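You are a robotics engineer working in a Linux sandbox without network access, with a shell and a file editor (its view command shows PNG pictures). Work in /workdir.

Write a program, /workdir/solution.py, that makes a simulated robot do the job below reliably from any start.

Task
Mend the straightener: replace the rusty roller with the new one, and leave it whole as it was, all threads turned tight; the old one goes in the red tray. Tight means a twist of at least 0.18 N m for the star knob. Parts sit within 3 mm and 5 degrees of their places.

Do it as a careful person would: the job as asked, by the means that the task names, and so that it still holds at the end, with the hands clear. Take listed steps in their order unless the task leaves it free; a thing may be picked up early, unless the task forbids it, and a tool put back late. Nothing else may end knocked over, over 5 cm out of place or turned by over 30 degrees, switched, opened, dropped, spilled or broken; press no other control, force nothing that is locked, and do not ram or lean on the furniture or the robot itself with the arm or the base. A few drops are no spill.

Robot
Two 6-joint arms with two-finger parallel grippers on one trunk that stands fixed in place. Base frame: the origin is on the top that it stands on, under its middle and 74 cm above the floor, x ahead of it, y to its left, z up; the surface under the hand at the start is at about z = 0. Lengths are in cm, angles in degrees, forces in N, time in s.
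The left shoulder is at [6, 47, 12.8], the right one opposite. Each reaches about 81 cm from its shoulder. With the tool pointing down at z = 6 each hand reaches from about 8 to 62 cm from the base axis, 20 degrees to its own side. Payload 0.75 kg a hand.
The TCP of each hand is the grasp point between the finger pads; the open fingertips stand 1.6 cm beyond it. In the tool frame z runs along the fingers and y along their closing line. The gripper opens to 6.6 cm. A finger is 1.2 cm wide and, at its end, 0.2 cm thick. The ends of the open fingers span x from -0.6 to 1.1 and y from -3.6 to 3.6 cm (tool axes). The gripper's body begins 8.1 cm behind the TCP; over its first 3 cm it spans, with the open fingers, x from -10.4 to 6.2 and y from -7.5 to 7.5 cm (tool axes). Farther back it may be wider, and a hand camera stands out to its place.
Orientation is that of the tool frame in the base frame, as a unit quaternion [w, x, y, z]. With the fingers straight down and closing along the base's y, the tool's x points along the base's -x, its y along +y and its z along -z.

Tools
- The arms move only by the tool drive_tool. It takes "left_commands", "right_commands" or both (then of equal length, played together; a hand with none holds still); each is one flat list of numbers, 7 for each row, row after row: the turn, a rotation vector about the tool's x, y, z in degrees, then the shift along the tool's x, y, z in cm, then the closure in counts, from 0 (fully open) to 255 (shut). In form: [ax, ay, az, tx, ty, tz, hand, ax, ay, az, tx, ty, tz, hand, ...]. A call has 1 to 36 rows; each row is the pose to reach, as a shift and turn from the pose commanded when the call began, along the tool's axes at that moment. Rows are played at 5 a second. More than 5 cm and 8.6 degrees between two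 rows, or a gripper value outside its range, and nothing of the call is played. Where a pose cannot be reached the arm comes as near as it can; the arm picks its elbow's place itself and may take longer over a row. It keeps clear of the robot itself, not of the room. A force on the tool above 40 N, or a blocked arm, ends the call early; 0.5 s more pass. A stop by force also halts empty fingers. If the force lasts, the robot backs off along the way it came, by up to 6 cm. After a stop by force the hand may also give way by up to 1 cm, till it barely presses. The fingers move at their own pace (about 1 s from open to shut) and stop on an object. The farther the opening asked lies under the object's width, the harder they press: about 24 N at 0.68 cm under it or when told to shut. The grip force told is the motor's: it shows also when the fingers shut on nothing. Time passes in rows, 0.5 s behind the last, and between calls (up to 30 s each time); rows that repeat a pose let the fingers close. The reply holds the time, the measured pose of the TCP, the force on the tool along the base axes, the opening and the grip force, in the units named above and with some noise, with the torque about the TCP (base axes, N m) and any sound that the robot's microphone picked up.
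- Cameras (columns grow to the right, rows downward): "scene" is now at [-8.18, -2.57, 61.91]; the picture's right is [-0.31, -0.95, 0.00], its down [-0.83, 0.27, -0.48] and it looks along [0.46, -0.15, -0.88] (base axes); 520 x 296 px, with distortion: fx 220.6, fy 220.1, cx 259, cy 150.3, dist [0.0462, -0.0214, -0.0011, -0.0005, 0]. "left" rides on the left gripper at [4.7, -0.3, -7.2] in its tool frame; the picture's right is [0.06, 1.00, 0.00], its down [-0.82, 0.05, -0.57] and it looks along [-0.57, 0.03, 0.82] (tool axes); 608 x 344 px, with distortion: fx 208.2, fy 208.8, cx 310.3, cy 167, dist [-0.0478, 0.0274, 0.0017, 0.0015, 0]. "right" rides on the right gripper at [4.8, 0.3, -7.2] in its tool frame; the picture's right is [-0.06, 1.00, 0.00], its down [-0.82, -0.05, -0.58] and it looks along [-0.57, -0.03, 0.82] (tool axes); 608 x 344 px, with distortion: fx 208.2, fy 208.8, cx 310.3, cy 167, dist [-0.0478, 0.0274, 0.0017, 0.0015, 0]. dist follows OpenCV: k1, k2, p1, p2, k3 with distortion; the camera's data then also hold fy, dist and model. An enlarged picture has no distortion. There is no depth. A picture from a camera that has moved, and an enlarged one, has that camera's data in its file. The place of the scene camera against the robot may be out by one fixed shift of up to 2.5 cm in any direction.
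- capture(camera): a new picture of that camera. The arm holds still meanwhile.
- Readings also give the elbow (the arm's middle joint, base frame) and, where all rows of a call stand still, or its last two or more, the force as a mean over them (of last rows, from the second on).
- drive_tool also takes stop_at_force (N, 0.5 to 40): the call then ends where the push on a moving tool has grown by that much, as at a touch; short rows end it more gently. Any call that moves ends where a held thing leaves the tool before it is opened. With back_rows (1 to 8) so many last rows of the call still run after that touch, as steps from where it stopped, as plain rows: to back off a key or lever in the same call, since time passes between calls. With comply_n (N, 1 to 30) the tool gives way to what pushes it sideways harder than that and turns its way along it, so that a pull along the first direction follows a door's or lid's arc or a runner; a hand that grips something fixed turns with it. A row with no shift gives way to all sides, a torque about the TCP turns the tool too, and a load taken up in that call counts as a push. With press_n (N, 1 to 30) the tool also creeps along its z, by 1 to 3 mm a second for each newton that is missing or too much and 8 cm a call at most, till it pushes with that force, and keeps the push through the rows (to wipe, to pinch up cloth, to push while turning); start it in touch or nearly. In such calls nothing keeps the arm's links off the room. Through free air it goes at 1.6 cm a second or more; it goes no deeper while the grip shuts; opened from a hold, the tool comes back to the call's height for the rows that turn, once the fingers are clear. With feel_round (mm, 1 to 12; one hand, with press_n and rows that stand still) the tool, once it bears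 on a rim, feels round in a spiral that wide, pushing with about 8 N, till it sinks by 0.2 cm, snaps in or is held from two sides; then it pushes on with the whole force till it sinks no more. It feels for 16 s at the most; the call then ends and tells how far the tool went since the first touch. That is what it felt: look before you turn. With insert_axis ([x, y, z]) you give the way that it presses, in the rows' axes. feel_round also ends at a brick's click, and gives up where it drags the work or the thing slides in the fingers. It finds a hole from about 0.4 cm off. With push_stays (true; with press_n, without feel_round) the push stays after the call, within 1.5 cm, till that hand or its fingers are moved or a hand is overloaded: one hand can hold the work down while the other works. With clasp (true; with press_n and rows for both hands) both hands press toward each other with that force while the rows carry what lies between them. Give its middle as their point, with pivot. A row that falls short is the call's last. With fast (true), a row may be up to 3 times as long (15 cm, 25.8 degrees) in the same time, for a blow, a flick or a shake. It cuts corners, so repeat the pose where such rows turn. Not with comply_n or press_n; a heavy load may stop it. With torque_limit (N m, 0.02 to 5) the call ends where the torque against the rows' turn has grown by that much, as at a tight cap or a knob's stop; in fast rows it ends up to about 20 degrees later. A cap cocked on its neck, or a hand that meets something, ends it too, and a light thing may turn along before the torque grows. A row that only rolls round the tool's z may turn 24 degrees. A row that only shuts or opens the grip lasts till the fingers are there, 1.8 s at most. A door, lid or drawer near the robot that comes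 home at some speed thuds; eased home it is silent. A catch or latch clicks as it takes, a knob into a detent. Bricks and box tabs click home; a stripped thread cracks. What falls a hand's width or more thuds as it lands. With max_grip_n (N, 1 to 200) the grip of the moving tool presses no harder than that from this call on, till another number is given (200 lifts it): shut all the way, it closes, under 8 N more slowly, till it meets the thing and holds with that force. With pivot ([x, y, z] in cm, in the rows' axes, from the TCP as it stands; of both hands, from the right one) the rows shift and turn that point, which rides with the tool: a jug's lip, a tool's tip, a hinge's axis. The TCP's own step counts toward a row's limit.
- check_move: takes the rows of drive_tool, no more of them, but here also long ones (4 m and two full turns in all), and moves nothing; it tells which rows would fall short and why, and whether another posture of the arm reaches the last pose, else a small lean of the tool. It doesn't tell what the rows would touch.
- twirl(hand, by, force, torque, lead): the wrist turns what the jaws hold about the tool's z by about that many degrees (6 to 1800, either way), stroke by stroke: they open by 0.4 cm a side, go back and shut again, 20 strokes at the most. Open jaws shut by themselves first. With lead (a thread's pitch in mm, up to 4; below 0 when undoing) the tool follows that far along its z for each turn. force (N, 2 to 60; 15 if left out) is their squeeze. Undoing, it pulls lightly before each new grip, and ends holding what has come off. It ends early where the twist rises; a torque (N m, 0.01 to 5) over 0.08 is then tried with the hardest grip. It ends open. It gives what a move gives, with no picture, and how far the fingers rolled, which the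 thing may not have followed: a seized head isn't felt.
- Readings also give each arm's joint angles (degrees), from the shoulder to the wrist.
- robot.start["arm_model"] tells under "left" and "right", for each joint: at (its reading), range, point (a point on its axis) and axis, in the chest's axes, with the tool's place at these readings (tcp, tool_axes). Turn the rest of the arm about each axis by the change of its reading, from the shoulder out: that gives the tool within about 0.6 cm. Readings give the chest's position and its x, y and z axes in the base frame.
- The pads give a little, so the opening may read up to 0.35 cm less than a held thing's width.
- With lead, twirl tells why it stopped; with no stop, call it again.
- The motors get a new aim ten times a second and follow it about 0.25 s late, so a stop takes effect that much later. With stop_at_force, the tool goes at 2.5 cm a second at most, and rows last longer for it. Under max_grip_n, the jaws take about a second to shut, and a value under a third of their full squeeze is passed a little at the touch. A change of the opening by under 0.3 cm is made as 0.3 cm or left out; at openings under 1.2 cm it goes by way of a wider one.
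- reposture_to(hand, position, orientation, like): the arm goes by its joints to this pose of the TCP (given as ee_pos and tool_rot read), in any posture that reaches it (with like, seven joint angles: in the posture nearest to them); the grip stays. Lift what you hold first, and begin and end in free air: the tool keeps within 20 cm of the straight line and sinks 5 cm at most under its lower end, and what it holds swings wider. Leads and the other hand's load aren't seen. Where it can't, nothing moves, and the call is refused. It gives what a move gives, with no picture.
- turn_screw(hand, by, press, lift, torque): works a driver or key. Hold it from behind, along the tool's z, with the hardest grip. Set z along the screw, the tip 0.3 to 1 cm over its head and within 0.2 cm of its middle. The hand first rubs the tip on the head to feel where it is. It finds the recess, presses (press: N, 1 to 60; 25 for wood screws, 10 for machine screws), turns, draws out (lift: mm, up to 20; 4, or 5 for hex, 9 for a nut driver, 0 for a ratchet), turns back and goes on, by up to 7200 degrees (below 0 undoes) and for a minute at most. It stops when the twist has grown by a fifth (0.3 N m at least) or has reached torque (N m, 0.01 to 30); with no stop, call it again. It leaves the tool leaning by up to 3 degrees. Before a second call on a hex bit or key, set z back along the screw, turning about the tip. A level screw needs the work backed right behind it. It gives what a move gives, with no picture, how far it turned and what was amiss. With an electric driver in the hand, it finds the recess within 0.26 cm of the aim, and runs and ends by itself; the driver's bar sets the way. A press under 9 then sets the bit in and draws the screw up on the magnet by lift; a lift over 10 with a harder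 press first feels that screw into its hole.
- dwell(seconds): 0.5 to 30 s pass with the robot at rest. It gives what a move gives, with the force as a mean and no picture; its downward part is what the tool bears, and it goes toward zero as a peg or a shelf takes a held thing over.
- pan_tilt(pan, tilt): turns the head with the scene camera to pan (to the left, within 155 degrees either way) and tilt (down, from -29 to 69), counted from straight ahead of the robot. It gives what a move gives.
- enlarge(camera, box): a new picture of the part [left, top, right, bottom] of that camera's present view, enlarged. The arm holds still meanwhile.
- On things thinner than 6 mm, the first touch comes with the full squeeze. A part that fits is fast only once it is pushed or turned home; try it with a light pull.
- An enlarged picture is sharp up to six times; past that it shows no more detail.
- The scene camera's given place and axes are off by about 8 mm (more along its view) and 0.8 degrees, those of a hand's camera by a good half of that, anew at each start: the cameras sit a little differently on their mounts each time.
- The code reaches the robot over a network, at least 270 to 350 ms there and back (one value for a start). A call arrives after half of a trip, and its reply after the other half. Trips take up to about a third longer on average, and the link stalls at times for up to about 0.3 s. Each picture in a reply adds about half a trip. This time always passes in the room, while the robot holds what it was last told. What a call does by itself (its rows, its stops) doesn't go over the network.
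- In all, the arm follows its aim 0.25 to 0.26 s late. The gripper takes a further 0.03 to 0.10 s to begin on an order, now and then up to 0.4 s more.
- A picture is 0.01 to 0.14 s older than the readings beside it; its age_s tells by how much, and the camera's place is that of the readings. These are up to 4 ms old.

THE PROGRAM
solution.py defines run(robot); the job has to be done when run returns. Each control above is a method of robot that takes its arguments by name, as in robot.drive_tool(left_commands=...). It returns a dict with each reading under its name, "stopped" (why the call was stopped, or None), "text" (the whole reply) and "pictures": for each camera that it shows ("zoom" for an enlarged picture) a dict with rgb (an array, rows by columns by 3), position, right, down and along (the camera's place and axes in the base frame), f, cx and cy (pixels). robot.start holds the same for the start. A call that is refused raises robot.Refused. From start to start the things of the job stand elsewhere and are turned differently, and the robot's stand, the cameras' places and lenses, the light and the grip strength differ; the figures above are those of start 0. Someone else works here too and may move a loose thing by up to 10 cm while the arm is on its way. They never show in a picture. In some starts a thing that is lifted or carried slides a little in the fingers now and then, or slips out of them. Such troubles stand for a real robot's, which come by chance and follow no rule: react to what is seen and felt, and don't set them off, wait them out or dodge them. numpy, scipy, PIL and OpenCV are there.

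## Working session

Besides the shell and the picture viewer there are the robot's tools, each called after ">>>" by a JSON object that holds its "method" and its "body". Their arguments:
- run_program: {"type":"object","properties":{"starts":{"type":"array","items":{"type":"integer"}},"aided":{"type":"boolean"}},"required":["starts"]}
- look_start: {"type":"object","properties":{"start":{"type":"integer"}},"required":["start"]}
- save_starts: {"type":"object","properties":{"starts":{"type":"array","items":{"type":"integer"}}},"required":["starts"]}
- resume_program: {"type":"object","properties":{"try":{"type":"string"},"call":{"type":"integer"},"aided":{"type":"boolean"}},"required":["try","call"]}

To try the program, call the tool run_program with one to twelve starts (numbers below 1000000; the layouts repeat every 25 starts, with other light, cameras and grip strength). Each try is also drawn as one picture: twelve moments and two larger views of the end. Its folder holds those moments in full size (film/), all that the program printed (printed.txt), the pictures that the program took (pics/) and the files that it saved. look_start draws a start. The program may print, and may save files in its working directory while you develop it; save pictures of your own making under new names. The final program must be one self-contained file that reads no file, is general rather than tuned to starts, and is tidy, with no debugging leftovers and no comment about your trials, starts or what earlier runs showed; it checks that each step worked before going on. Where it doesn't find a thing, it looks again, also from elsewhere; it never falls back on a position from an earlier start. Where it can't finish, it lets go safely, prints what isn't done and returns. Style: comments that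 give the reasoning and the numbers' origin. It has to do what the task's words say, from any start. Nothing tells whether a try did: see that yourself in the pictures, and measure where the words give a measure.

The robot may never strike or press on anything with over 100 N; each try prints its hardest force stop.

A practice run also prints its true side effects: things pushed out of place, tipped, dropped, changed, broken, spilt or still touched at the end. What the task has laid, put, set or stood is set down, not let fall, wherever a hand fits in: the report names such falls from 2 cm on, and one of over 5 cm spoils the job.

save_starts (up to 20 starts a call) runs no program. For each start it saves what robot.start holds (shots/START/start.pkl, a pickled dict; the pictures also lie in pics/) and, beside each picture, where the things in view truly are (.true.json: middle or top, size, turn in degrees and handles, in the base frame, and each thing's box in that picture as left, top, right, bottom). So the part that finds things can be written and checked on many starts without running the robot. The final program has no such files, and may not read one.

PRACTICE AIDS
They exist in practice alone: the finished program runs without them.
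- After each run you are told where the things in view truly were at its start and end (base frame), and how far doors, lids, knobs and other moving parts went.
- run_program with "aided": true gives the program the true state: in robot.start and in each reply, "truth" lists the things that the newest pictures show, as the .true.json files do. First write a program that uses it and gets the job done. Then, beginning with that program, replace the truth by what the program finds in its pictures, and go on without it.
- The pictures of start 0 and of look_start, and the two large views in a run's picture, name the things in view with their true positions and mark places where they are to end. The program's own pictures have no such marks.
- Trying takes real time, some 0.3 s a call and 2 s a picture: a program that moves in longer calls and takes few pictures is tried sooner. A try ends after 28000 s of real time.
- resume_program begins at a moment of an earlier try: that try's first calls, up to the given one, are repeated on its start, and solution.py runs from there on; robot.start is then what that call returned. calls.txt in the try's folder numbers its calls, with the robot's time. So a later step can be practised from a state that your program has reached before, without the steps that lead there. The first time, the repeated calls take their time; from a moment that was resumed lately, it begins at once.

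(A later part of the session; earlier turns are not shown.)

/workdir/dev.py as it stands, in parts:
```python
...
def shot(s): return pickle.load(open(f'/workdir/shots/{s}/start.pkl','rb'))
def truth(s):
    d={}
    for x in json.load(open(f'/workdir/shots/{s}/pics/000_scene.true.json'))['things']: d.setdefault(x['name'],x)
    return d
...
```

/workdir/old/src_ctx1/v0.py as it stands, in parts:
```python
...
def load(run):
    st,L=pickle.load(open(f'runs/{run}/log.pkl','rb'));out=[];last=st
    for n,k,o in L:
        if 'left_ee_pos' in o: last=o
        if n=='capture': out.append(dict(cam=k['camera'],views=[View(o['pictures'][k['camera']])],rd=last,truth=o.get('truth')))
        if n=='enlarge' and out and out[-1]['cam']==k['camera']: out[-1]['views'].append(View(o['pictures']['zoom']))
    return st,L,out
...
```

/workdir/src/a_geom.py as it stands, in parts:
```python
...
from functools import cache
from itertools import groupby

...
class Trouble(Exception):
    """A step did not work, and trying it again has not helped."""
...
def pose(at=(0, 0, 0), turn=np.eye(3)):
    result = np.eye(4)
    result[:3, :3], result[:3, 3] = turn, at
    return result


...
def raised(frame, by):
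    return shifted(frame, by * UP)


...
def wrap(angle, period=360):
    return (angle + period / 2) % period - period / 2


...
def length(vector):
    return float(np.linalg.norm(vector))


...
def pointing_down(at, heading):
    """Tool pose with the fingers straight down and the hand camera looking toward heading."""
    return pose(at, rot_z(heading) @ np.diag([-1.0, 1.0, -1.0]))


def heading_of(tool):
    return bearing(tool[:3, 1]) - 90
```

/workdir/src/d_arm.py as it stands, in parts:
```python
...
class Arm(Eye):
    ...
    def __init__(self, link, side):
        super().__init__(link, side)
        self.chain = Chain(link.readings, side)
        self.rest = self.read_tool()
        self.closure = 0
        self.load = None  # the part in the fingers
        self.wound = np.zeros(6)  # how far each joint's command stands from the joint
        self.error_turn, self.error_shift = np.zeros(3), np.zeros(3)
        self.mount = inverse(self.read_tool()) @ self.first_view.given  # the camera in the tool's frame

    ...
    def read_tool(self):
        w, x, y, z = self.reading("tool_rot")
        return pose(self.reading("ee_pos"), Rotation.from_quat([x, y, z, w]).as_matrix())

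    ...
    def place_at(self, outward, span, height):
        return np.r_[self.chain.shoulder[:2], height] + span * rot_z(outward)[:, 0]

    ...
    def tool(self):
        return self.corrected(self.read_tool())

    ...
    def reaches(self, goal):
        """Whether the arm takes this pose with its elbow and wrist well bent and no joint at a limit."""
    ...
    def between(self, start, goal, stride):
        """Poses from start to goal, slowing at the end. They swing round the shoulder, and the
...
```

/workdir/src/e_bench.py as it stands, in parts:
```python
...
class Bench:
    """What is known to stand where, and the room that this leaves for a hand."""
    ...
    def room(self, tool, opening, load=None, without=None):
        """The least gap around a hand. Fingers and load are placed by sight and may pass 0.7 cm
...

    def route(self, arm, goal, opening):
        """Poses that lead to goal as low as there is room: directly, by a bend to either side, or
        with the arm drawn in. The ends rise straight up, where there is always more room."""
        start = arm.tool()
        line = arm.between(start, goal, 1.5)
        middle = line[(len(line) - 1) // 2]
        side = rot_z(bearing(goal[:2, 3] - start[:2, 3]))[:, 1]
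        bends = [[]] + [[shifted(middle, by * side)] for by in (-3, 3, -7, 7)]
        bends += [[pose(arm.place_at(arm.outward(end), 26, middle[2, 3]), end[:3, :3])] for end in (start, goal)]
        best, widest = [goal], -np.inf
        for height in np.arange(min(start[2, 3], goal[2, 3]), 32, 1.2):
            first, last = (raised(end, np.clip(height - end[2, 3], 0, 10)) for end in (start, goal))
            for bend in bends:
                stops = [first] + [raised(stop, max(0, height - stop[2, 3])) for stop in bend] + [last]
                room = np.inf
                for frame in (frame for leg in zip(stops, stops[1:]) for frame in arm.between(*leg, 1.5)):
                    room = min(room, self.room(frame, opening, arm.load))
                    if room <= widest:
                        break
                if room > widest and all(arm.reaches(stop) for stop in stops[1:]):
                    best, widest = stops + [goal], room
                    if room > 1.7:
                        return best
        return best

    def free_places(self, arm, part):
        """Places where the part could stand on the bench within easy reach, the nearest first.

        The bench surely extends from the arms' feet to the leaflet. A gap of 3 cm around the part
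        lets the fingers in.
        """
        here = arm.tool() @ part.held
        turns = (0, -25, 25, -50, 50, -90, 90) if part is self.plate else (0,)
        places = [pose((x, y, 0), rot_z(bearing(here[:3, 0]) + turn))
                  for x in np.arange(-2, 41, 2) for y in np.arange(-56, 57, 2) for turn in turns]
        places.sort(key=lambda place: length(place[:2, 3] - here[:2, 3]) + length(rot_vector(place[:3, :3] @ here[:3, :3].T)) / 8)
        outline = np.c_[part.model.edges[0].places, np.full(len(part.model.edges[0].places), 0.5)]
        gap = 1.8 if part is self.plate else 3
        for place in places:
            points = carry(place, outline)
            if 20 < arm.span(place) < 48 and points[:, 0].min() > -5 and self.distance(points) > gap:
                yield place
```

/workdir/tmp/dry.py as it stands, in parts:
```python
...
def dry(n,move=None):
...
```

```bash
cd /workdir; cat src/b_fit.py src/c_models.py
```

```text
# ---------------------------------------------------------------- pictures and edge fitting
# Every thing is found by laying a model of its edges on the picture and moving the model
# until its edges lie on the picture's.

class View:
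    """One picture with its lens, the place given for its camera, and the channels to search."""

    def __init__(self, picture):
        self.rgb = picture["rgb"]
        self.size = np.array(self.rgb.shape[1::-1])
        self.focal = np.array([picture["f"], picture.get("fy", picture["f"])])
        self.centre = np.array([picture["cx"], picture["cy"]])
        self.dist = np.array(picture.get("dist", [0] * 5), float)
        self.given = pose(picture["position"],
                          nearest_rotation([picture["right"], picture["down"], picture["along"]]))
        smooth = cv2.GaussianBlur(self.rgb.astype(np.float32) / 255, (0, 0), 0.7)
        red, green, blue = cv2.split(smooth)
        light = 0.3 * red + 0.59 * green + 0.11 * blue
        # The cameras blur colour more than brightness, so colour is scaled by an equally
        # blurred brightness; that keeps its edges in place.
        level = cv2.GaussianBlur(light, (0, 0), 1.0) + 0.04
        self.channels = {"light": light, "green": 1.3 * (green - red) / level,
                         "yellow": (green - blue) / level, "warm": 0.7 * (red - blue) / level}

    def project(self, points):
        """Pixels of points in the camera's frame."""
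        flat = points[..., :2] / np.maximum(points[..., 2:], 0.3)
        x, y = flat[..., 0], flat[..., 1]
        r2 = np.minimum(x * x + y * y, 4)
        k1, k2, p1, p2, k3 = self.dist
        gain = 1 + r2 * (k1 + r2 * (k2 + r2 * k3))
        return self.centre + self.focal * np.stack(
            [x * gain + 2 * p1 * x * y + p2 * (r2 + 2 * x * x),
             y * gain + p1 * (r2 + 2 * y * y) + 2 * p2 * x * y], -1)

    def contains(self, points, margin=3):
        pixels = self.project(points)
        return (points[..., 2] > 1) & ((pixels > margin) & (pixels < self.size - 1 - margin)).all(-1)

    def sample(self, image, pixels):
        pixels = pixels.astype(np.float32)
        return cv2.remap(image, pixels[..., 0], pixels[..., 1], cv2.INTER_CUBIC,
                         borderMode=cv2.BORDER_REPLICATE)


class Solid:
    """A convex body that hides what lies behind it."""

    def __init__(self, corners, margin=0.0):
        self.corners = np.array(corners, float)
        self.faces = np.unique(ConvexHull(corners).equations.round(5), axis=0)
        self.faces[:, 3] -= margin

    def hides(self, frame, points):
        """Which points (camera frame) are hidden when the body stands at frame."""
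        local = inverse(frame)
        start = carry(local, points)
        depth = start @ self.faces[:, :3].T + self.faces[:, 3]
        rate = (local[:3, 3] - start) @ self.faces[:, :3].T
        with np.errstate(all="ignore"):
            cut = -depth / rate
        return np.where(rate > 0, cut, 1).min(1) - np.where(rate < 0, cut, 0).max(1) > 0.004

    def distance(self, points):
        """How far outside the body the nearest of these points lies, at least."""
        return (points @ self.faces[:, :3].T + self.faces[:, 3]).max(1).min()


def prism(outline, foot, top):
    return Solid([(x, y, z) for x, y in outline for z in (foot, top)])


# An edge runs along a level outline (places and outward normals). Its profile lists the body's
# corners there as (outward offset, height); the one on the skyline is the edge that shows.
# sign is +1 where the channel is higher inside the outline, -1 where it is higher outside,
# and 0 where that depends on the background. An edge is not hidden by the solid of its owner.
Edge = namedtuple("Edge", "places normals profile channel sign owner")


# A tint names points on a thing and the range within which a channel lies there.
Tint = namedtuple("Tint", "points channel low high")


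class Model:
    """The edges of a thing, the solids of which it is made and its colour, in its own frame."""

    def __init__(self, edges, solids, tint=None):
        self.edges, self.solids, self.tint = edges, solids, tint

    def colour(self, view, frame, covers=()):
        """The tint's channel on the thing if it stood at frame; NaN where it would not show."""
        points = carry(frame, self.tint.points)
        points = points[view.contains(points) & uncovered(points, covers)]
        if len(points) < 3:
            return np.nan
        return float(np.median(view.sample(view.channels[self.tint.channel], view.project(points)[None])))

    def has_colour(self, view, frame, covers=()):
        return self.tint.low < self.colour(view, frame, covers) < self.tint.high

    def hides(self, frame, points, skip=None):
        hidden = np.zeros(len(points), bool)
        for name, solid in self.solids:
            if name != skip:
                hidden |= solid.hides(frame, points)
        return hidden

    def distance(self, frame, points):
        local = carry(inverse(frame), points)
        return min(solid.distance(local) for _, solid in self.solids)

    def marks(self, frame):
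        """For each edge: its visible points with their tangents and normals, channel and sign."""
        eye = inverse(frame)[:3, 3]
        for edge in self.edges:
            profile = np.array(edge.profile, float)
            ahead = ((eye[:2] - edge.places) * edge.normals).sum(1)[:, None]
            spread = (profile[:, 0] - ahead) / np.maximum(eye[2] - profile[:, 1], 0.1)
            corner = profile[spread.argmax(1)]
            points = np.c_[edge.places + edge.normals * corner[:, :1], corner[:, 1]]
            shown = ~self.hides(frame, carry(frame, points), edge.owner)
            normals = np.c_[edge.normals, np.zeros(len(points))][shown]
            yield points[shown], np.cross(UP, normals), normals, edge.channel, edge.sign


def strongest_step(view, pixels, across, channel, sign, reach):
    """Search across an edge: the pixels of the best step in the channel, and whether there is one."""
    offsets = np.arange(-reach - 1, reach + 1.01, 0.5)
    values = view.sample(view.channels[channel], pixels[:, None] + offsets[:, None] * across[:, None])
    steps = values[:, :-2] - values[:, 2:]
    steps = steps * sign if sign else np.abs(steps)
    offsets = offsets[1:-1]
    best = 1 + (steps * np.exp(-0.5 * (offsets / reach) ** 2))[:, 1:-1].argmax(1)
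    before, peak, after = (steps[np.arange(len(best)), best + k] for k in (-1, 0, 1))
    vertex = 0.25 * (before - after) / np.minimum(before - 2 * peak + after, -1e-6)
    found = (peak >= np.maximum(before, after)) & (peak > 0.02)  # 0.02: above the cameras' grain
    return pixels + (offsets[best] + np.clip(vertex, -0.5, 0.5))[:, None] * across, found


def uncovered(points, covers):
    """Which points (camera frame) are hidden by none of the covers, given as (model, frame)."""
    free = np.ones(len(points), bool)
    for model, frame in covers:
        free &= ~model.hides(frame, points)
    return free


def match_edges(views, model, frame, reach, covers):
    """Pair the model's visible edge points with steps in the pictures, up to reach degrees off."""
    matches = []
    for points, tangents, normals, channel, sign in model.marks(frame):
        seen = carry(frame, points)
        free = uncovered(seen, covers)
        for view in views:
            use = free & view.contains(seen)
            if not use.any():
                continue
            pixels = view.project(seen[use])
            along, outward = (view.project(carry(frame, points[use] + 0.01 * way[use])) - pixels
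                              for way in (tangents, normals))
            across = along[:, ::-1] * [1, -1] / np.linalg.norm(along, axis=1)[:, None]
            across *= np.where((across * outward).sum(1) < 0, -1, 1)[:, None]
            span = max(2.5, np.radians(reach) * view.focal[0])
            hits, found = strongest_step(view, pixels, across, channel, sign, span)
            matches.append((view, points[use], across, hits, found, span))
    return matches


# frame: the thing in the camera's frame. count and share: edge points that lie on an edge of the
# picture. doubt: standard deviations of the three turns and three shifts.
Fit = namedtuple("Fit", "frame count share doubt")


def fit_model(views, model, guess, reach, freedom, pivot=np.eye(4), covers=()):
    """Move a model from guess (camera frame) onto the pictures, which share one camera place.

    reach is how far off the edges may be at first, in degrees of view. freedom gives the expected
    errors of the guess as turns and shifts of pivot, a frame within the model's. covers lists the
    things that may stand in front.
    """
    freedom = np.array(freedom, float)
    change = np.zeros(6)

    def moved(by):
        return guess @ pivot @ pose(by[3:], rot(by[:3])) @ inverse(pivot)

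    def misses(by):
        frame = moved(by)
        return np.concatenate([((view.project(carry(frame, points)) - hits) * across).sum(1)
                               for view, points, across, hits, _, _ in matches])

    stages = [reach * 0.6 ** k for k in range(12) if reach * 0.6 ** k > 0.3] + [0.2, 0.2]
    for stage in stages:
        matches = match_edges(views, model, moved(change), stage, covers)
        if not matches:
            return Fit(guess, 0, 0.0, freedom)
        found = np.concatenate([match[4] for match in matches])
        scale = np.concatenate([np.full(len(match[4]), max(0.5, match[5] / 3 - 0.4)) for match in matches])
        for _ in range(4):
            miss = misses(change)
            slopes = np.stack([misses(change + step) - miss for step in 1e-3 * np.eye(6)], 1) / 1e-3
            # Far misses belong to other things and get no say. Neighbouring points err
            # together, so five of them count as one measurement.
            weights = found / (1 + (miss / scale) ** 2) ** 2 / scale ** 2 / 5
            normal = slopes.T @ (slopes * weights[:, None]) + np.diag(freedom ** -2)
            change -= np.linalg.solve(normal, slopes.T @ (weights * miss) + change / freedom ** 2)
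    good = found & (np.abs(misses(change)) < 1)
    return Fit(moved(change), int(good.sum()), good.mean(), np.sqrt(np.diag(np.linalg.inv(normal))))


def search(view, camera, model, centre, radius, yaws, step, covers=(), count=3):
    """The likeliest frames of a thing that stands level within radius of centre, at its height.

    The picture is laid flat at the height of each edge, in cells of step cm. Every place and yaw
    is then scored by how well the slopes there agree with the model's normals.
    """
    rim = int(max(np.linalg.norm(edge.places, axis=1).max() for edge in model.edges) / step) + 2
    cells = int(radius / step)
    offsets = step * np.arange(-cells - rim, cells + rim + 1)
    xs, ys = np.meshgrid(centre[0] + offsets, centre[1] + offsets, indexing="ij")

    @cache
    def slopes(height, channel):
        points = carry(inverse(camera), np.dstack([xs, ys, np.full_like(xs, centre[2] + height)]))
        image = cv2.GaussianBlur(view.sample(view.channels[channel], view.project(points)), (0, 0), 0.7)
        shown = view.contains(points) & uncovered(points.reshape(-1, 3), covers).reshape(xs.shape)
        slope = np.array(np.gradient(image))
        return slope * (shown / (np.hypot(*slope) + 0.1)).astype(np.float32)  # no edge counts above 1

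    size = 2 * cells + 1
    scores = np.zeros((len(yaws), size, size), np.float32)
    for score, turn in zip(scores, map(rot_z, yaws)):
        for points, _, normals, channel, sign in model.marks(inverse(camera) @ pose(centre, turn)):
            spots = np.round(points @ turn.T / step).astype(int) + rim
            _, distinct = np.unique(spots // (1, 1, 1000), axis=0, return_index=True)
            for k in distinct[::1 + len(distinct) // 50]:
                (row, column, _), (across_x, across_y, _) = spots[k], (turn @ normals[k]).tolist()
                slope = slopes(round(points[k, 2], 1), channel)[:, row:row + size, column:column + size]
                agreement = across_x * slope[0] + across_y * slope[1]
                score += -sign * agreement if sign else np.abs(agreement)
    best = scores.max(0)
    peaks = np.argwhere((best == cv2.dilate(best, np.ones((9, 9), np.uint8))) & (best > 0))
    return [pose(centre + step * np.array([row - cells, column - cells, 0]),
                 rot_z(yaws[scores[:, row, column].argmax()]))
            for row, column in sorted(peaks, key=lambda peak: -best[tuple(peak)])[:count]]


# ---------------------------------------------------------------- the things
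# All sizes were measured in enlarged pictures. The straightener's frame lies on the bench under
# its middle, with x toward the row of two rollers and the studs; a loose thing's frame lies in the
# middle of its underside.

AXLES = [(-1.9, 0.0), (-1.9, -7.2), (-1.9, 7.2), (1.9, -3.6), (1.9, 3.6)]
STUDS = [(1.9, -12.5), (1.9, 12.5)]
BASE_TOP, ROLLER_SEAT, COLLAR_SEAT, PLATE_SEAT, KNOB_SEAT = 2.0, 2.4, 4.4, 5.5, 6.1
AXLE_TOP, STUD_TOP = 6.05, 6.9
TRAY_FLOOR = 0.4
PLATE_OUTLINE = [(-2.9, -8.4), (0.5, -13.9), (3.1, -13.9), (3.1, 13.9), (0.5, 13.9), (-2.9, 8.4)]


def circle(centre, radius, count):
    """Places and outward normals round a circle."""
    angles = (np.arange(count) + 0.5) * 2 * np.pi / count
    normals = np.c_[np.cos(angles), np.sin(angles)]
    return centre + radius * normals, normals


def polygon(corners, step=0.3, gap=0.2):
    """Places and outward normals along an anticlockwise polygon, clear of its corners."""
    places, normals = [], []
    for start, end in zip(np.array(corners), np.roll(corners, -1, 0)):
        side = length(end - start)
        way = (end - start) / side
        for distance in np.linspace(gap, side - gap, max(2, int(side / step))):
            places.append(start + distance * way)
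            normals.append((way[1], -way[0]))
    return np.array(places), np.array(normals)


def rectangle(centre, half_x, half_y):
    return np.array([(-1, -1), (1, -1), (1, 1), (-1, 1)]) * (half_x, half_y) + centre


def cylinder(centre, radius, foot, top):
    return prism(circle(centre, radius + 0.08, 14)[0], foot, top)


def ring(centre, radius, height, sign, owner, count=48):
    """A circle on a level face that is lighter (sign 1) or darker (-1) inside."""
    return Edge(*circle(centre, radius, count), [(0, height)], "light", sign, owner)


def spots(radius, height):
    """Points round a circle on a level face, at which to take its colour."""
    return np.c_[circle((0, 0), radius, 16)[0], np.full(16, height)]


def roller_model(rusty):
    """A roller shows its rim, both edges of the bearing's black seal, and its bore."""
    rim = (Edge(*circle((0, 0), 2.0, 48), [(0, 0.05), (0, 1.95)], "green", -1, "body") if rusty
           else ring((0, 0), 1.985, 2, 1, "body"))
    seal_and_bore = [ring((0, 0), radius, 2, sign, "body") for radius, sign in ((1.247, -1), (0.845, 1), (0.628, -1))]
    return Model([rim] + seal_and_bore, [("body", cylinder((0, 0), 2.0, 0, 2))],
                 Tint(spots(1.6, 2), "green", *((-2, -0.45) if rusty else (-0.3, 0.3))))


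def collar_model():
    return Model([ring((0, 0), 1.02, 0.98, 1, "body"), ring((0, 0), 0.635, 1, -1, "body"),
                  Edge(*circle((0, 0), 1.03, 24), [(0, 0.03), (0, 0.97)], "yellow", 1, "body")],
                 [("body", cylinder((0, 0), 1.03, 0, 1))], Tint(spots(0.8, 1), "yellow", 0.3, 2))


def knob_model():
    angles = (np.arange(72) + 0.5) * 2 * np.pi / 72
    radius, slope = 1.665 + 0.135 * np.cos(6 * angles), -0.81 * np.sin(6 * angles)  # six lobes
    out, along = np.c_[np.cos(angles), np.sin(angles)], np.c_[-np.sin(angles), np.cos(angles)]
    normals = (radius[:, None] * out - slope[:, None] * along) / np.hypot(radius, slope)[:, None]
    return Model([Edge(radius[:, None] * out, normals, [(0, 0.9), (0, 2.1)], "light", -1, "body"),
                  ring((0, 0), 0.5, 2.1, -1, "body", 30)],
                 [("body", cylinder((0, 0), 1.8, 0, 2.1))], Tint(spots(1.1, 2.1), "warm", -0.3, 0.3))


def plate_model(foot=0.0):
    top = foot + 0.6
    edges = [Edge(*polygon(PLATE_OUTLINE, 0.6), [(0, foot), (0, top)], "yellow", 1, "plate"),
             Edge(*polygon(PLATE_OUTLINE), [(0, foot), (0, top)], "light", 1, "plate"),
             Edge(*polygon(rectangle((0, 0), 0.7, 2.5), gap=0.4),
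                  [(0, top), (0, top + 1.8), (-0.2, top + 2)], "light", -1, "handle")]
    edges += [ring(axle, 0.565, top, -1, "plate", 20) for axle in AXLES]
    edges += [ring(stud, 0.507, top, -1, "plate", 20) for stud in STUDS]
    return Model(edges, [("plate", prism(np.array(PLATE_OUTLINE) * (1.03, 1.01), foot, top - 0.01)),
                         ("handle", prism(rectangle((0, 0), 0.8, 2.6), top, top + 2))],
                 Tint([(2.6, y, top) for y in range(-11, 12)], "yellow", 0.3, 2))


@cache
def straightener_model(plate=True, open_axle=None):
    """The straightener less its knobs, with or without the plate, and with open_axle left bare."""
    edges = [Edge(*polygon(rectangle((0, 0), 5, 17)), [(0, 0), (0, 1.85), (-0.15, BASE_TOP)], "green", 1, "base")]
    solids = [("base", prism(rectangle((0, 0), 5, 17), 0, BASE_TOP - 0.05))]
    for end in (-1, 1):
        solids.append(("guide", prism(rectangle((0, 15.5 * end), 1.3, 0.65), BASE_TOP, 4.8)))
        for side in (-1, 1):
            bolt = circle((3.5 * side, 15.5 * end), 0.7, 6)[0]
            edges.append(Edge(*polygon(bolt), [(0, BASE_TOP), (0, 2.5)], "green", -1, None))
    for stud in STUDS:
        solids.append((("post", stud), cylinder(stud, 0.9, BASE_TOP, PLATE_SEAT - 0.01)))
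        solids.append((("stud", stud), cylinder(stud, 0.35, PLATE_SEAT, STUD_TOP - 0.01)))
        edges += [ring(stud, 0.888, PLATE_SEAT, 1, None, 24), ring(stud, 0.282, STUD_TOP, 1, None, 16)]
    for axle in AXLES:
        solids.append((("axle", axle), cylinder(axle, 0.45, BASE_TOP, AXLE_TOP - 0.01)))
        edges.append(ring(axle, 0.38, AXLE_TOP, 1, "plate", 20))
        if axle != open_axle:
            solids.append((("roller", axle), cylinder(axle, 2.0, ROLLER_SEAT, COLLAR_SEAT - 0.01)))
            solids.append((("collar", axle), cylinder(axle, 1.0, COLLAR_SEAT, 5.39)))
            edges.append(ring(axle, 1.247, COLLAR_SEAT, -1, None, 36))
            if not plate:
                edges += [ring(axle, 1.985, COLLAR_SEAT, 1, None), ring(axle, 0.635, 5.4, -1, None, 20)]
    if plate:
        bridge = plate_model(PLATE_SEAT)
        edges, solids = edges + bridge.edges, solids + bridge.solids
    return Model(edges, solids, Tint([(-4.5, y, BASE_TOP) for y in range(-14, 15)], "green", 0.1, 2))


def tray_model():
    walls = [prism(rectangle(centre, half_x, half_y), 0, 3.5) for centre, half_x, half_y in
             (((5.25, 0), 0.25, 6.5), ((-5.25, 0), 0.25, 6.5), ((0, 6.25), 5.5, 0.25), ((0, -6.25), 5.5, 0.25))]
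    return Model([Edge(*polygon(rectangle((0, 0), 5.5, 6.5)), [(0, 0), (0, 3.5)], "green", -1, "wall")],
                 [("wall", wall) for wall in walls], Tint(spots(4, TRAY_FLOOR), "green", -3, -0.8))


def leaflet_model():
    """A folded card that stands like a roof, 42 wide, 19.3 deep and 26.5 high, printed toward -x.
    It is greyer than the wood along its foot and up the sides of its front."""
    edges = [Edge(np.array([(-9.65, y) for y in range(-20, 21, 2)]), np.tile((-1.0, 0.0), (21, 1)),
                  [(0, 0)], "warm", -1, "card")]
    face = []
    for height in range(1, 12):
        x = -9.65 * (1 - height / 26.5)
        edges.append(Edge(np.array([(x, -21), (x, 21)]), np.array([(0, -1.0), (0, 1.0)]),
                          [(0, height)], "warm", -1, "card"))
        face += [(x, y, height) for y in range(-18, 19, 6)]
    corners = [(x, y, 0) for x, y in rectangle((0, 0), 9.65, 21)] + [(0, -21, 26.5), (0, 21, 26.5)]
    return Model(edges, [("card", Solid(corners))], Tint(face, "warm", -0.25, 0.28))


def stand_model(shoulders):
    """The robot's own post and the feet of its arms, which stand on the bench."""
    solids = [cylinder((0, 0), 5.2, 0, 6), cylinder((0, 0), 3.0, 0, 60)]
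    for x, y, _ in shoulders:
        solids += [cylinder((x, y), 10.6, 0, 1.2), cylinder((x, y), 6.4, 0, 17),
                   prism(rectangle((x - 13, y), 6.5, 5.0), 0, 9)]
    return Model([], [("stand", solid) for solid in solids])


def filled_box(low, high, step):
    axes = [np.linspace(a, b, int(np.ceil((b - a) / step)) + 1) for a, b in zip(low, high)]
    return np.stack(np.meshgrid(*axes), -1).reshape(-1, 3)


# The hand behind its fingers is a cross: the rail, the motor, the camera, and the wrist above them.
HAND_BODY = np.vstack([filled_box((-3.5, -7.5, -11.5), (3.0, 7.5, -8.1), 3),
                       filled_box((-10.4, -3.3, -14), (-4.5, 3.3, -8.1), 3),
                       filled_box((3.5, -2.2, -10), (6.5, 2.2, -6.2), 3),
                       filled_box((-4, -4, -24), (4, 4, -14), 4)])


class Fingers(Model):
    """The two fingers at an opening, in the tool's frame, as triangulated from the hand cameras."""

    # Corners of one finger as (x, y beyond half the opening, z): the inner and outer corner of
    # its end on the camera's side, the far corner, and points up the two long edges that show.
    NEAR, OUTER, FAR = (0.9, 0.007, 1.6), (0.9, 0.162, 1.6), (-0.087, -0.007, 1.565)
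    BACK, SPINE = (1.627, 1.747, -2.0), (-1.378, 0.356, -2.0)
    BLADE = Solid([NEAR, OUTER, FAR, (2.5, 3.7, -6.4), (2.5, 0.5, -6.4), (-3, 0.7, -6.4), (-3, 3.7, -6.4)], 0.12)
    ROOT = prism(rectangle((-1.0, 5.0), 3.5, 4.7), -9, -3.7)

    def __init__(self, opening):
        super().__init__([], [])
        self.half = np.array([0, opening / 2, 0])

    def hides(self, frame, points, skip=None):
        hidden = np.zeros(len(points), bool)
        for side in (-1, 1):
            finger = frame @ np.diag([1.0, side, 1.0, 1.0]) @ pose(self.half)
            hidden |= self.BLADE.hides(finger, points) | self.ROOT.hides(finger, points)
        return hidden

    def points(self):
        """Points all over both blades, which widen from the ends at the rates of the corners above."""
        blade = np.array([(x, y, 1.6 - up) for up in np.arange(0, 9, 0.8)
                          for x in np.linspace(-0.1 - 0.36 * up, 0.9 + 0.2 * up, 3)
                          for y in (0.05 * up, 0.16 + 0.44 * up)]) + self.half
        return np.vstack([blade, blade * (1, -1, 1)])

    def marks(self, frame):
        for side in (-1, 1):
            for start, end, count, outward in ((self.OUTER, self.BACK, 25, (1, 0, 0.5)),
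                                               (self.NEAR, self.FAR, 10, (0, -1, 0)),
                                               (self.FAR, self.SPINE, 25, (0, -1, 0))):
                way = np.subtract(end, start)
                points = start + np.linspace(0.08, 0.92, count)[:, None] * way + self.half
                yield (*(np.broadcast_to(v, points.shape) * (1, side, 1) for v in (points, way, outward)),
                       "light", -1)
```

View /workdir/start0/pics/000_scene.png

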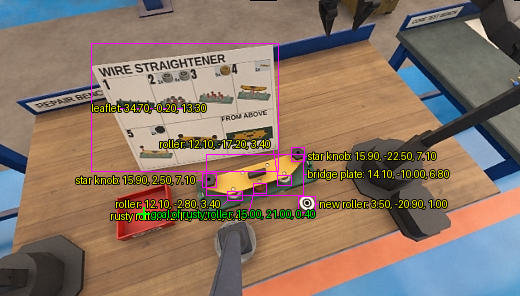

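```bash
cd /workdir; cat layouts.txt | head -40; ls runs; cat dev.py; cat tmp/replay.py
```

```text
--- 0 [-18.1, 61.2] [-8.18 -2.57 61.91] 221 [39.67, 46.98, 28.44] [34.73, -38.01, 29.11]
    roller [12.1, -2.8, 3.4] [4.0, 4.0, 2.0] -90.0 
    new roller [3.5, -20.9, 1.0] [4.0, 4.0, 2.0] -82.0 
    roller [12.1, -17.2, 3.4] [4.0, 4.0, 2.0] -90.0 
    bridge plate [14.1, -10.0, 6.8] [27.8, 6.0, 2.6] -90.0 [[14.0, -10.0, 7.2]]
    star knob [15.9, 2.5, 7.1] [3.5, 3.5, 2.1] -90.0 
    star knob [15.9, -22.5, 7.1] [3.5, 3.5, 2.1] -90.0 
    rusty roller [12.1, -10.0, 3.4] [4.0, 4.0, 2.0] -90.0 
    red tray [15.0, 21.0, 0.4] [12.0, 10.0] -90.0 
    leaflet [34.7, -0.2, 13.3] [42.0, 19.3, 26.5] -98.0 
--- 1 [-20.4, 61.8] [-8.38 -2.83 61.82] 235 [39.43, 46.82, 20.19] [25.64, -33.11, 35.37]
    roller [12.1, -2.8, 3.4] [4.0, 4.0, 2.0] -90.0 
    roller [15.9, -6.4, 3.4] [4.0, 4.0, 2.0] -90.0 
    new roller [3.6, -21.9, 1.0] [4.0, 4.0, 2.0] -116.0 
    roller [15.9, -13.6, 3.4] [4.0, 4.0, 2.0] -90.0 
    roller [12.1, -17.2, 3.4] [4.0, 4.0, 2.0] -90.0 
    bridge plate [14.1, -10.0, 6.8] [27.8, 6.0, 2.6] -90.0 [[14.0, -10.0, 7.2]]
    star knob [15.9, 2.5, 7.1] [3.5, 3.5, 2.1] -90.0 
    star knob [15.9, -22.5, 7.1] [3.5, 3.5, 2.1] -90.0 
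    rusty roller [12.1, -10.0, 3.4] [4.0, 4.0, 2.0] -90.0 
    red tray [15.0, 21.0, 0.4] [12.0, 10.0] -90.0 
    red tray [15.0, 21.0, 1.8] [13.0, 11.0, 3.5] -90.0 
    leaflet [38.1, -4.4, 13.3] [42.0, 19.3, 26.5] -101.0 
--- 2 [-25.2, 68.8] [-9.78 -2.93 60.91] 200 [39.65, 46.9, 28.3] [33.22, -36.78, 29.0]
    roller [12.1, -2.8, 3.4] [4.0, 4.0, 2.0] -90.0 
    new roller [-2.6, -31.9, 1.0] [4.0, 4.0, 2.0] -35.0 
    roller [12.1, -17.2, 3.4] [4.0, 4.0, 2.0] -90.0 
    bridge plate [14.1, -10.0, 6.8] [27.8, 6.0, 2.6] -90.0 [[14.0, -10.0, 7.2]]
    star knob [15.9, 2.5, 7.1] [3.5, 3.5, 2.1] -90.0 
    star knob [15.9, -22.5, 7.1] [3.5, 3.5, 2.1] -90.0 
    rusty roller [12.1, -10.0, 3.4] [4.0, 4.0, 2.0] -90.0 
    red tray [15.0, 21.0, 0.4] [12.0, 10.0] -90.0 
    leaflet [38.8, -9.7, 13.3] [42.0, 19.3, 26.5] -79.0 
    red tray [15.0, 21.0, 1.8] [13.0, 11.0, 3.5] -90.0 
--- 3 [-10.2, 68.2] [-9.13 -1.23 60.97] 224 [39.43, 46.94, 20.15] [27.3, -31.78, 34.27]
    roller [12.1, -2.8, 3.4] [4.0, 4.0, 2.0] -90.0 
    new roller [5.7, -31.6, 1.0] [4.0, 4.0, 2.0] -127.0 
    roller [12.1, -17.2, 3.4] [4.0, 4.0, 2.0] -90.0 
    bridge plate [14.1, -10.0, 6.8] [27.8, 6.0, 2.6] -90.0 [[14.0, -10.0, 7.2]]
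    star knob [15.9, 2.5, 7.1] [3.5, 3.5, 2.1] -90.0 
002_start1
004_start0
005_start0
006_start0
007_start0
008_start1
009_start1
010_start1
010_start4
import sys,pickle,json,glob,os
sys.path.insert(0,'/workdir')
for _f in sorted(glob.glob('/workdir/src/[a-j]_*.py')): exec(compile(open(_f).read(),_f,'exec'))
np.set_printoptions(precision=2,suppress=True,linewidth=170)
def save(f,im): cv2.imwrite(f,np.ascontiguousarray(im[...,::-1]))
def shot(s): return pickle.load(open(f'/workdir/shots/{s}/start.pkl','rb'))
def truth(s):
    d={}
    for x in json.load(open(f'/workdir/shots/{s}/pics/000_scene.true.json'))['things']: d.setdefault(x['name'],x)
    return d
def rd_tool(o,h):
    q=o[h+'_tool_rot'];return pose(o[h+'_ee_pos'],Rotation.from_quat([*q[1:],q[0]]).as_matrix())
def overlay(v,model,frame,covers=(),sc=1,im=None,shade=False):
    if im is None: im=cv2.resize(v.rgb,None,fx=sc,fy=sc,interpolation=cv2.INTER_CUBIC)
    if shade:
        yy,xx=np.mgrid[0:v.size[1]:6,0:v.size[0]:6];u=np.c_[xx.ravel(),yy.ravel()].astype(float);X=rays(v,u)*30
        for m,f in covers:
            for a in u[m.hides(f,X)]: cv2.circle(im,(int(a[0]*sc),int(a[1]*sc)),0,(0,128,255),-1)
    for view,pts,ac,hits,found,span in match_edges([v],model,frame,.2,covers):
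        u=v.project(carry(frame,pts));e=np.abs(((u-hits)*ac).sum(1))
        for a,o,ee in zip(u,found,e): cv2.circle(im,tuple(np.round((a+.5)*sc-.5).astype(int).tolist()),1 if sc>1 or v.focal[0]>400 else 0,(0,255,0) if o and ee<1 else (255,0,0),-1)
    return im
def rays(v,u):
    K=np.array([[v.focal[0],0,v.centre[0]],[0,v.focal[1],v.centre[1]],[0,0,1]])
    n=cv2.undistortPoints(np.asarray(u,float).reshape(-1,1,2),K,v.dist).reshape(-1,2);return np.c_[n,np.ones(len(n))]
def rect(v,C,z,x0,x1,y0,y1,ppc=50,grid=1):
    ys=y1-np.arange(int(round((y1-y0)*ppc)))/ppc;xs=x1-np.arange(int(round((x1-x0)*ppc)))/ppc
    Y,X=np.meshgrid(ys,xs);im=v.sample(v.rgb,v.project(carry(C,np.stack([X,Y,0*X+z],-1))))
    if grid:
        o=im.copy()
        for x in np.arange(np.ceil(x0),x1,grid): r=int(round((x1-x)*ppc));cv2.line(o,(0,r),(im.shape[1],r),(0,255,255),1);cv2.putText(im,f'{x:g}',(0,r-2),0,.35,(255,0,255))
        for y in np.arange(np.ceil(y0),y1,grid): c=int(round((y1-y)*ppc));cv2.line(o,(c,0),(c,im.shape[0]),(0,255,255),1);cv2.putText(im,f'{y:g}',(c+2,10),0,.35,(255,0,255))
        im=cv2.addWeighted(im,.75,o,.25,0)
    return im
def tile(ims,cols):
    h=max(i.shape[0] for i in ims);w=max(i.shape[1] for i in ims);W=np.zeros((h*((len(ims)+cols-1)//cols),w*cols,3),np.uint8)
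    for k,i in enumerate(ims): W[(k//cols)*h:(k//cols)*h+i.shape[0],(k%cols)*w:(k%cols)*w+i.shape[1]]=i
    return W
def pic(path):
    d=json.load(open(path[:-4]+'.json'));d['rgb']=cv2.imread(path)[...,::-1].copy();return View(d)
# rebuild per-picture state from a log
exec(open('/workdir/dev.py').read())
def replay(run):
    start,log=pickle.load(open(f'/workdir/runs/{run}/log.pkl','rb'))
    out=[];rd=start
    for k,(n,kw,o) in enumerate(log):
        if 'left_ee_pos' in o: rd=o
        if n in('capture','enlarge'):
            h=kw['camera'];p=o['pictures']['zoom' if n=='enlarge' else h]
            out.append(dict(k=k+1,hand=h,view=View(p),rd=rd,truth=o.get('truth'),zoom=n=='enlarge'))
    return start,log,{d['k']:d for d in out}
class FakeRobot:
    def __init__(s,start): s.start=start
def arms_of(start,P):
    link=Link(FakeRobot(start));arms={}
    for h in('right','left'):
        a=Arm(link,h);vs=[d['view'] for d in P.values() if d['hand']==h][:2]
        if len(vs)==2:
            link.readings=[d for d in P.values() if d['hand']==h][0]['rd']
            m,f=a.fingers();r=fit_model([a.first_view],m,f,9,[.5]*6);fi=fit_model(vs,m,r.frame,1.5,[.5]*6);a.mount=inverse(fi.frame)
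        link.readings=start;arms[h]=a
    return link,arms
```

```bash
cd /workdir; cat > tmp/dry2.py <<'E'
import sys
args=sys.argv[1:];sys.argv=sys.argv[:1]
exec(open('/workdir/tmp/dry.py').read())
_r=Bench.route
def route(self,arm,goal,opening):
    r=_r(self,arm,goal,opening);stops=[arm.tool()]+r
    fr=[f for leg in zip(stops,stops[1:]) for f in arm.between(*leg,1.5)]
    rooms=[self.room(f,opening,arm.load) for f in fr];k=int(np.argmin(rooms))
    if rooms[k]<1.6:
        print('  ',arm.name,arm.load and arm.load.name,f'room {rooms[k]:.2f} at',fr[k][:3,3].round(1),f'ends {self.room(stops[0],opening,arm.load):.2f} {self.room(goal,opening,arm.load):.2f}',[(s[:3,3].round(1).tolist(),round(wrap(heading_of(s))),arm.reaches(s)) for s in stops])
    return r
Bench.route=route
for n in args: dry(int(n))
E
python3 tmp/dry2.py 0 7 8 13
```

```text
   right bridge plate room 0.52 at [ 28.9 -28.2  28.4] ends 2.21 3.72 [([14.0, -9.7, 10.8], 90, np.True_), ([14.0, -9.7, 20.8], 90, np.True_), ([29.9, -36.8, 31.5], 90, np.True_), ([28.0, -37.7, 13.9], 90, np.True_), ([28.0, -37.7, 3.9], 90, np.True_)]
   left None room 0.23 at [10.7  2.6 13.2] ends 18.60 2.88 [([39.7, 47.0, 28.4], 0, np.True_), ([39.7, 47.0, 28.4], 0, np.True_), ([8.8, 21.1, 18.6], -90, np.True_), ([12.1, -10.2, 9.4], -90, np.True_), ([12.1, -10.2, 9.4], -90, np.True_)]
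   right collar room 1.56 at [  7.6 -13.2   8.5] ends 3.44 2.21 [([-0.2, -13.8, 3.5], 135, np.True_), ([-0.2, -13.8, 3.5], 135, np.True_), ([1.2, -21.4, 6.7], 135, np.True_), ([12.2, -9.7, 9.4], 75, np.True_), ([12.2, -9.7, 9.4], 75, np.True_)]
   right bridge plate room 0.57 at [ 28.9 -28.2  28.5] ends 3.72 2.21 [([28.0, -37.7, 4.1], 90, np.True_), ([28.0, -37.7, 14.1], 90, np.True_), ([29.9, -36.8, 31.7], 90, np.True_), ([14.0, -9.7, 20.8], 90, np.True_), ([14.0, -9.7, 10.8], 90, np.True_)]
0 399s cpu31 (np.float64(0.39), 'put the rusty roller in the red tray', array([10.9,  1.2, 12.7])) | bridg@[ 14. -10.] h90 s0 colla@[ 12. -10.] h75 s0 rusty@[ 12. -10.] h-90 s10 new r@[  4. -21.] h150 s0 colla@[  0. -14.] h135 s0 bridg@[ 28. -38.] h90 s0 first@[ 20. -32.] h105 s0 sweep300 secon@[ 4. 14.] h-150 s0 sweep300
   left None room 0.16 at [27.1 26.3 17.3] ends 17.41 2.88 [([39.5, 46.9, 20.2], 0, np.True_), ([39.5, 46.9, 20.2], 0, np.True_), ([8.8, 21.1, 14.7], -90, np.True_), ([12.1, -10.2, 9.4], -90, np.True_), ([12.1, -10.2, 9.4], -90, np.True_)]
7 396s cpu33 (np.float64(0.16), 'put the rusty roller in the red tray', array([27.1, 26.3, 17.3])) | bridg@[ 14. -10.] h90 s0 colla@[ 12. -10.] h75 s0 rusty@[ 12. -10.] h-90 s10 new r@[  3. -26.] h150 s0 colla@[  4. -14.] h15 s0 bridg@[ 28. -36.] h90 s0 first@[ 20. -32.] h75 s0 sweep300 secon@[ 4. 14.] h-150 s0 sweep300
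   left None room 0.32 at [28.7  6.7 15.3] ends 20.89 2.88 [([39.6, 47.1, 26.1], 0, np.True_), ([39.6, 47.1, 26.1], 0, np.True_), ([33.2, 18.5, 17.5], -46, np.True_), ([12.1, -10.2, 11.8], -90, np.True_), ([12.1, -10.2, 9.4], -90, np.True_)]
8 396s cpu24 (np.float64(0.87), 'put the rusty roller in the red tray', array([28.3,  6.1, 15.2])) | bridg@[ 14. -10.] h90 s0 colla@[ 12. -10.] h75 s0 rusty@[ 12. -10.] h-90 s10 new r@[  2. -16.] h135 s0 colla@[  4. -24.] h150 s0 bridg@[ 26. -40.] h90 s0 first@[ 24. -22.] h165 s0 sweep300 secon@[24.  6.] h-180 s0 sweep300
   left None room 1.08 at [28.6  3.9 21.1] ends 2.80 2.14 [([34.0, 9.3, 23.6], 0, np.True_), ([34.0, 9.3, 23.6], 0, np.True_), ([12.1, -5.3, 15.3], -90, np.True_), ([12.1, -5.3, 9.4], -90, np.True_)]
13 384s cpu33 (np.float64(1.11), 'put the rusty roller in the red tray', array([29.6,  4.7, 21.5])) | bridg@[14. -5.] h90 s0 colla@[12. -5.] h75 s0 rusty@[12. -5.] h-90 s0 new r@[  1. -15.] h135 s0 colla@[  4. -22.] h150 s0 bridg@[ 26. -38.] h115 s0 first@[ 16. -28.] h60 s0 sweep300 secon@[ 4. 14.] h-60 s0 sweep300
```

```bash
cd /workdir; python3 - <<'E'
import re
s=open('src/e_bench.py').read()
a=s.index('    def route(self');b=s.index('    def free_places')
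s=s[:a]+'''    def route(self, arm, goal, opening):
        """Poses that lead to goal by a short way with room all along: an A* search through stops
        scattered over the arm's range. Near an end that lies close to something, less room will do."""
        start = arm.tool()
        line = arm.between(start, goal, 1.5)
        stops = [start, goal] + [raised(end, by) for end in (start, goal) for by in (2, 4, 7)]
        for along, turn, swing, span, height in np.random.default_rng(0).random((200, 5)):
            outward = arm.outward(line[int(along * len(line))]) + 24 * swing - 12
            stops.append(pose(arm.place_at(outward, 20 + 36 * span, 6 + 22 * height), line[int(turn * len(line))][:3, :3]))
        places, headings = np.array([stop[:3, 3] for stop in stops]), np.array([heading_of(stop) for stop in stops])
        ways = np.linalg.norm(places[:, None] - places, axis=2) + np.abs(wrap(headings[:, None] - headings)) / 6
        ends = [(end[:3, 3], self.room(end, opening, arm.load) - 0.3) for end in (start, goal)]
        reached = cache(lambda k: k < 2 or arm.reaches(stops[k]))

        def clear(frame, room):
            return self.room(frame, opening, arm.load) > min(room, *(own + 0.25 * length(frame[:3, 3] - at) for at, own in ends))

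        for room in (2.8, 2.0, 1.2, 0.5):
            queue, done = [(0, 0, [0])], set()
            while queue:
                _, way, path = heappop(queue)
                last = path[-1]
                if last in done or last and not (reached(last) and all(
                        clear(frame, room) for frame in reversed(arm.between(stops[path[-2]], stops[last], 1.5)))):
                    continue
                if last == 1:
                    return [stops[k] for k in path[1:]]
                done.add(last)
                for k in set(range(len(stops))) - done:
                    heappush(queue, (way + ways[last, k] + ways[k, 1], way + ways[last, k] + 3, path + [k]))
        raise Trouble(f"there is no way through for the {arm.name} hand")

'''+s[b:]
open('src/e_bench.py','w').write(s)
s=open('src/a_geom.py').read()
s=s.replace("from itertools import groupby","from heapq import heappop, heappush\nfrom itertools import groupby")
open('src/a_geom.py','w').write(s)
s=open('src/d_arm.py').read()
s=s.replace("        self.rest = self.read_tool()\n","        self.rest = pointing_down(self.place_at(0, 28, 22), 0)  # ahead of its shoulder, beside the work\n")
open('src/d_arm.py','w').write(s)
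E
sed -i 's/if rooms\[k\]<1.6/if rooms[k]<min(2.2,rooms[0]-.4,rooms[-1]-.4)/' tmp/dry2.py
(python3 tmp/dry2.py 0 7 19 > tmp/o1.txt 2>&1 & python3 tmp/dry2.py 8 13 20 > tmp/o2.txt 2>&1; wait; cat tmp/o1.txt tmp/o2.txt); grep -l twirl runs/*/calls.txt
```

```text
0 384s cpu64 (np.float64(1.26), 'take off the first knob', array([ 15.9, -22.5,   8.3])) | bridg@[ 14. -10.] h90 s0 colla@[ 12. -10.] h75 s0 rusty@[ 12. -10.] h-90 s10 new r@[  4. -21.] h150 s0 colla@[  0. -14.] h135 s0 bridg@[ 28. -38.] h90 s0 first@[ 20. -32.] h105 s0 sweep300 secon@[ 4. 14.] h-150 s0 sweep300
7 378s cpu42 (np.float64(2.15), 'screw on the second knob', array([15.9,  2.5,  8.9])) | bridg@[ 14. -10.] h90 s0 colla@[ 12. -10.] h75 s0 rusty@[ 12. -10.] h-90 s10 new r@[  3. -26.] h150 s0 colla@[  4. -14.] h15 s0 bridg@[ 28. -36.] h90 s0 first@[ 20. -32.] h75 s0 sweep300 secon@[ 4. 14.] h-150 s0 sweep300
19 375s cpu43 (np.float64(2.15), 'screw on the second knob', array([15.9,  2.5,  8.9])) | bridg@[ 14. -10.] h90 s0 colla@[ 12. -10.] h75 s0 rusty@[ 12. -10.] h-90 s10 new r@[  1. -24.] h105 s0 colla@[  4. -14.] h15 s0 bridg@[ 28. -42.] h90 s0 first@[ 20. -32.] h75 s0 sweep300 secon@[ 4. 14.] h-150 s0 sweep300
8 387s cpu34 (np.float64(2.15), 'screw on the second knob', array([15.9,  2.5,  8.9])) | bridg@[ 14. -10.] h90 s0 colla@[ 12. -10.] h75 s0 rusty@[ 12. -10.] h-90 s10 new r@[  2. -16.] h135 s0 colla@[  4. -24.] h150 s0 bridg@[ 26. -40.] h90 s0 first@[ 24. -22.] h165 s0 sweep300 secon@[24.  6.] h-180 s0 sweep300
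13 372s cpu33 (np.float64(1.66), 'put on the new roller', array([12.1, -4.7,  9.5])) | bridg@[14. -5.] h90 s0 colla@[12. -5.] h75 s0 rusty@[12. -5.] h-90 s0 new r@[  1. -15.] h135 s0 colla@[  4. -22.] h150 s0 bridg@[ 26. -38.] h115 s0 first@[ 16. -28.] h60 s0 sweep300 secon@[ 4. 14.] h-60 s0 sweep300
   right bridge plate room 0.52 at [ 25.4 -41.6  12.7] ends 2.47 2.21 [([26.0, -43.7, 4.2], 90, np.True_), ([26.0, -43.7, 8.2], 90, np.True_), ([25.4, -41.5, 13.1], 90, np.True_), ([22.7, -35.0, 14.2], 90, np.True_), ([14.0, -4.7, 10.8], 90, np.True_)]
20 376s cpu123 (np.float64(0.78), 'put back the bridge plate', array([ 24. , -26.9,  13.2])) | bridg@[14. -5.] h90 s0 colla@[12. -5.] h75 s0 rusty@[12. -5.] h-90 s0 new r@[  1. -11.] h-45 s0 colla@[  4. -18.] h150 s0 bridg@[ 26. -44.] h90 s0 first@[ 16. -28.] h60 s0 sweep300 secon@[ 4. 14.] h-60 s0 sweep300
runs/009_start1/calls.txt
```

```bash
cd /workdir; grep -n twirl runs/009_start1/calls.txt | head; grep -n -i -B1 -A6 twirl runs/009_start1/printed.txt | head -60; python3 - <<'E'
exec(open('dev.py').read())
for n in range(25):
    t=truth(n)
    print(n,t['bridge plate']['centre'][1],t.get('leaflet',{}).get('centre'),t.get('leaflet',{}).get('yaw'),t['new roller']['centre'][:2],np.round(shot(n)['left_ee_pos']),np.round(shot(n)['right_ee_pos']))
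E
```

```text
16:16 80.7 s twirl
18:18 157.0 s twirl
20:20 221.5 s twirl
22:22 290.0 s twirl
51:51 389.3 s twirl
0 -10.0 [34.7, -0.2, 13.3] -98.0 [3.5, -20.9] [40. 47. 28.] [ 35. -38.  29.]
1 -10.0 [38.1, -4.4, 13.3] -101.0 [3.6, -21.9] [39. 47. 20.] [ 26. -33.  35.]
2 -10.0 [38.8, -9.7, 13.3] -79.0 [-2.6, -31.9] [40. 47. 28.] [ 33. -37.  29.]
3 -10.0 [40.3, -1.1, 13.3] -98.0 [5.7, -31.6] [39. 47. 20.] [ 27. -32.  34.]
4 -10.0 [43.1, -3.2, 13.3] -90.0 [2.5, -22.4] [30. 47. 32.] [ 29. -30.  33.]
5 -10.0 [42.6, -0.7, 13.3] -92.0 [8.4, -34.4] [40. 47. 23.] [ 32. -38.  24.]
6 -10.0 [42.1, -13.7, 13.3] -74.0 [22.4, -11.7] [39. 47. 20.] [ 28. -32.  34.]
7 -10.0 [35.2, 1.0, 13.3] -93.0 [3.1, -25.6] [40. 47. 20.] [ 29. -30.  35.]
8 -10.0 [41.2, -20.1, 13.3] -78.0 [2.4, -16.1] [40. 47. 26.] [ 26. -36.  27.]
9 -10.0 [38.8, -6.1, 13.3] -84.0 [0.7, -18.7] [40. 47. 29.] [ 29. -43.  30.]
10 -10.0 [41.0, -7.5, 13.3] -103.0 [12.1, -32.1] [39. 47. 20.] [ 28. -32.  34.]
11 -10.0 [40.7, -14.2, 13.3] -85.0 [24.7, -27.8] [39. 47. 20.] [ 25. -33.  37.]
12 -5.0 [41.6, -8.1, 13.3] -100.0 [22.7, -5.8] [34. 11. 24.] [ 32. -26.  24.]
13 -5.0 [39.2, -4.8, 13.3] -93.0 [1.0, -14.9] [34.  9. 24.] [ 35. -23.  24.]
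14 -10.0 None None [-1.4, -13.8] [39. 47. 20.] [ 31. -43.  35.]
15 -10.0 None None [23.4, -24.3] [39. 47. 20.] [ 23. -35.  36.]
16 -10.0 None None [1.8, -12.2] [39. 47. 20.] [ 31. -44.  35.]
17 -10.0 [35.4, -1.4, 13.3] -90.0 [21.6, -28.4] [39. 47. 20.] [ 31. -33.  35.]
18 -10.0 [43.2, -18.4, 13.3] -81.0 [25.3, -19.1] [40. 47. 30.] [ 30. -33.  31.]
19 -10.0 [38.8, -5.3, 13.3] -96.0 [1.3, -24.2] [40. 47. 29.] [ 34. -37.  30.]
20 -5.0 [36.0, -7.7, 13.3] -95.0 [1.3, -11.2] [35.  5. 23.] [ 30. -18.  24.]
21 -10.0 [37.5, 0.7, 13.3] -104.0 [-3.9, -35.2] [39. 47. 20.] [ 27. -32.  36.]
22 -5.0 [37.4, -1.4, 13.3] -91.0 [22.9, -8.8] [34.  8. 24.] [ 28. -21.  28.]
23 -10.0 [42.9, -10.9, 13.3] -103.0 [1.0, -22.5] [40. 47. 29.] [ 29. -45.  30.]
24 -5.0 [43.9, -10.4, 13.3] -81.0 [26.2, -11.0] [34.  8. 24.] [ 29. -20.  29.]
```

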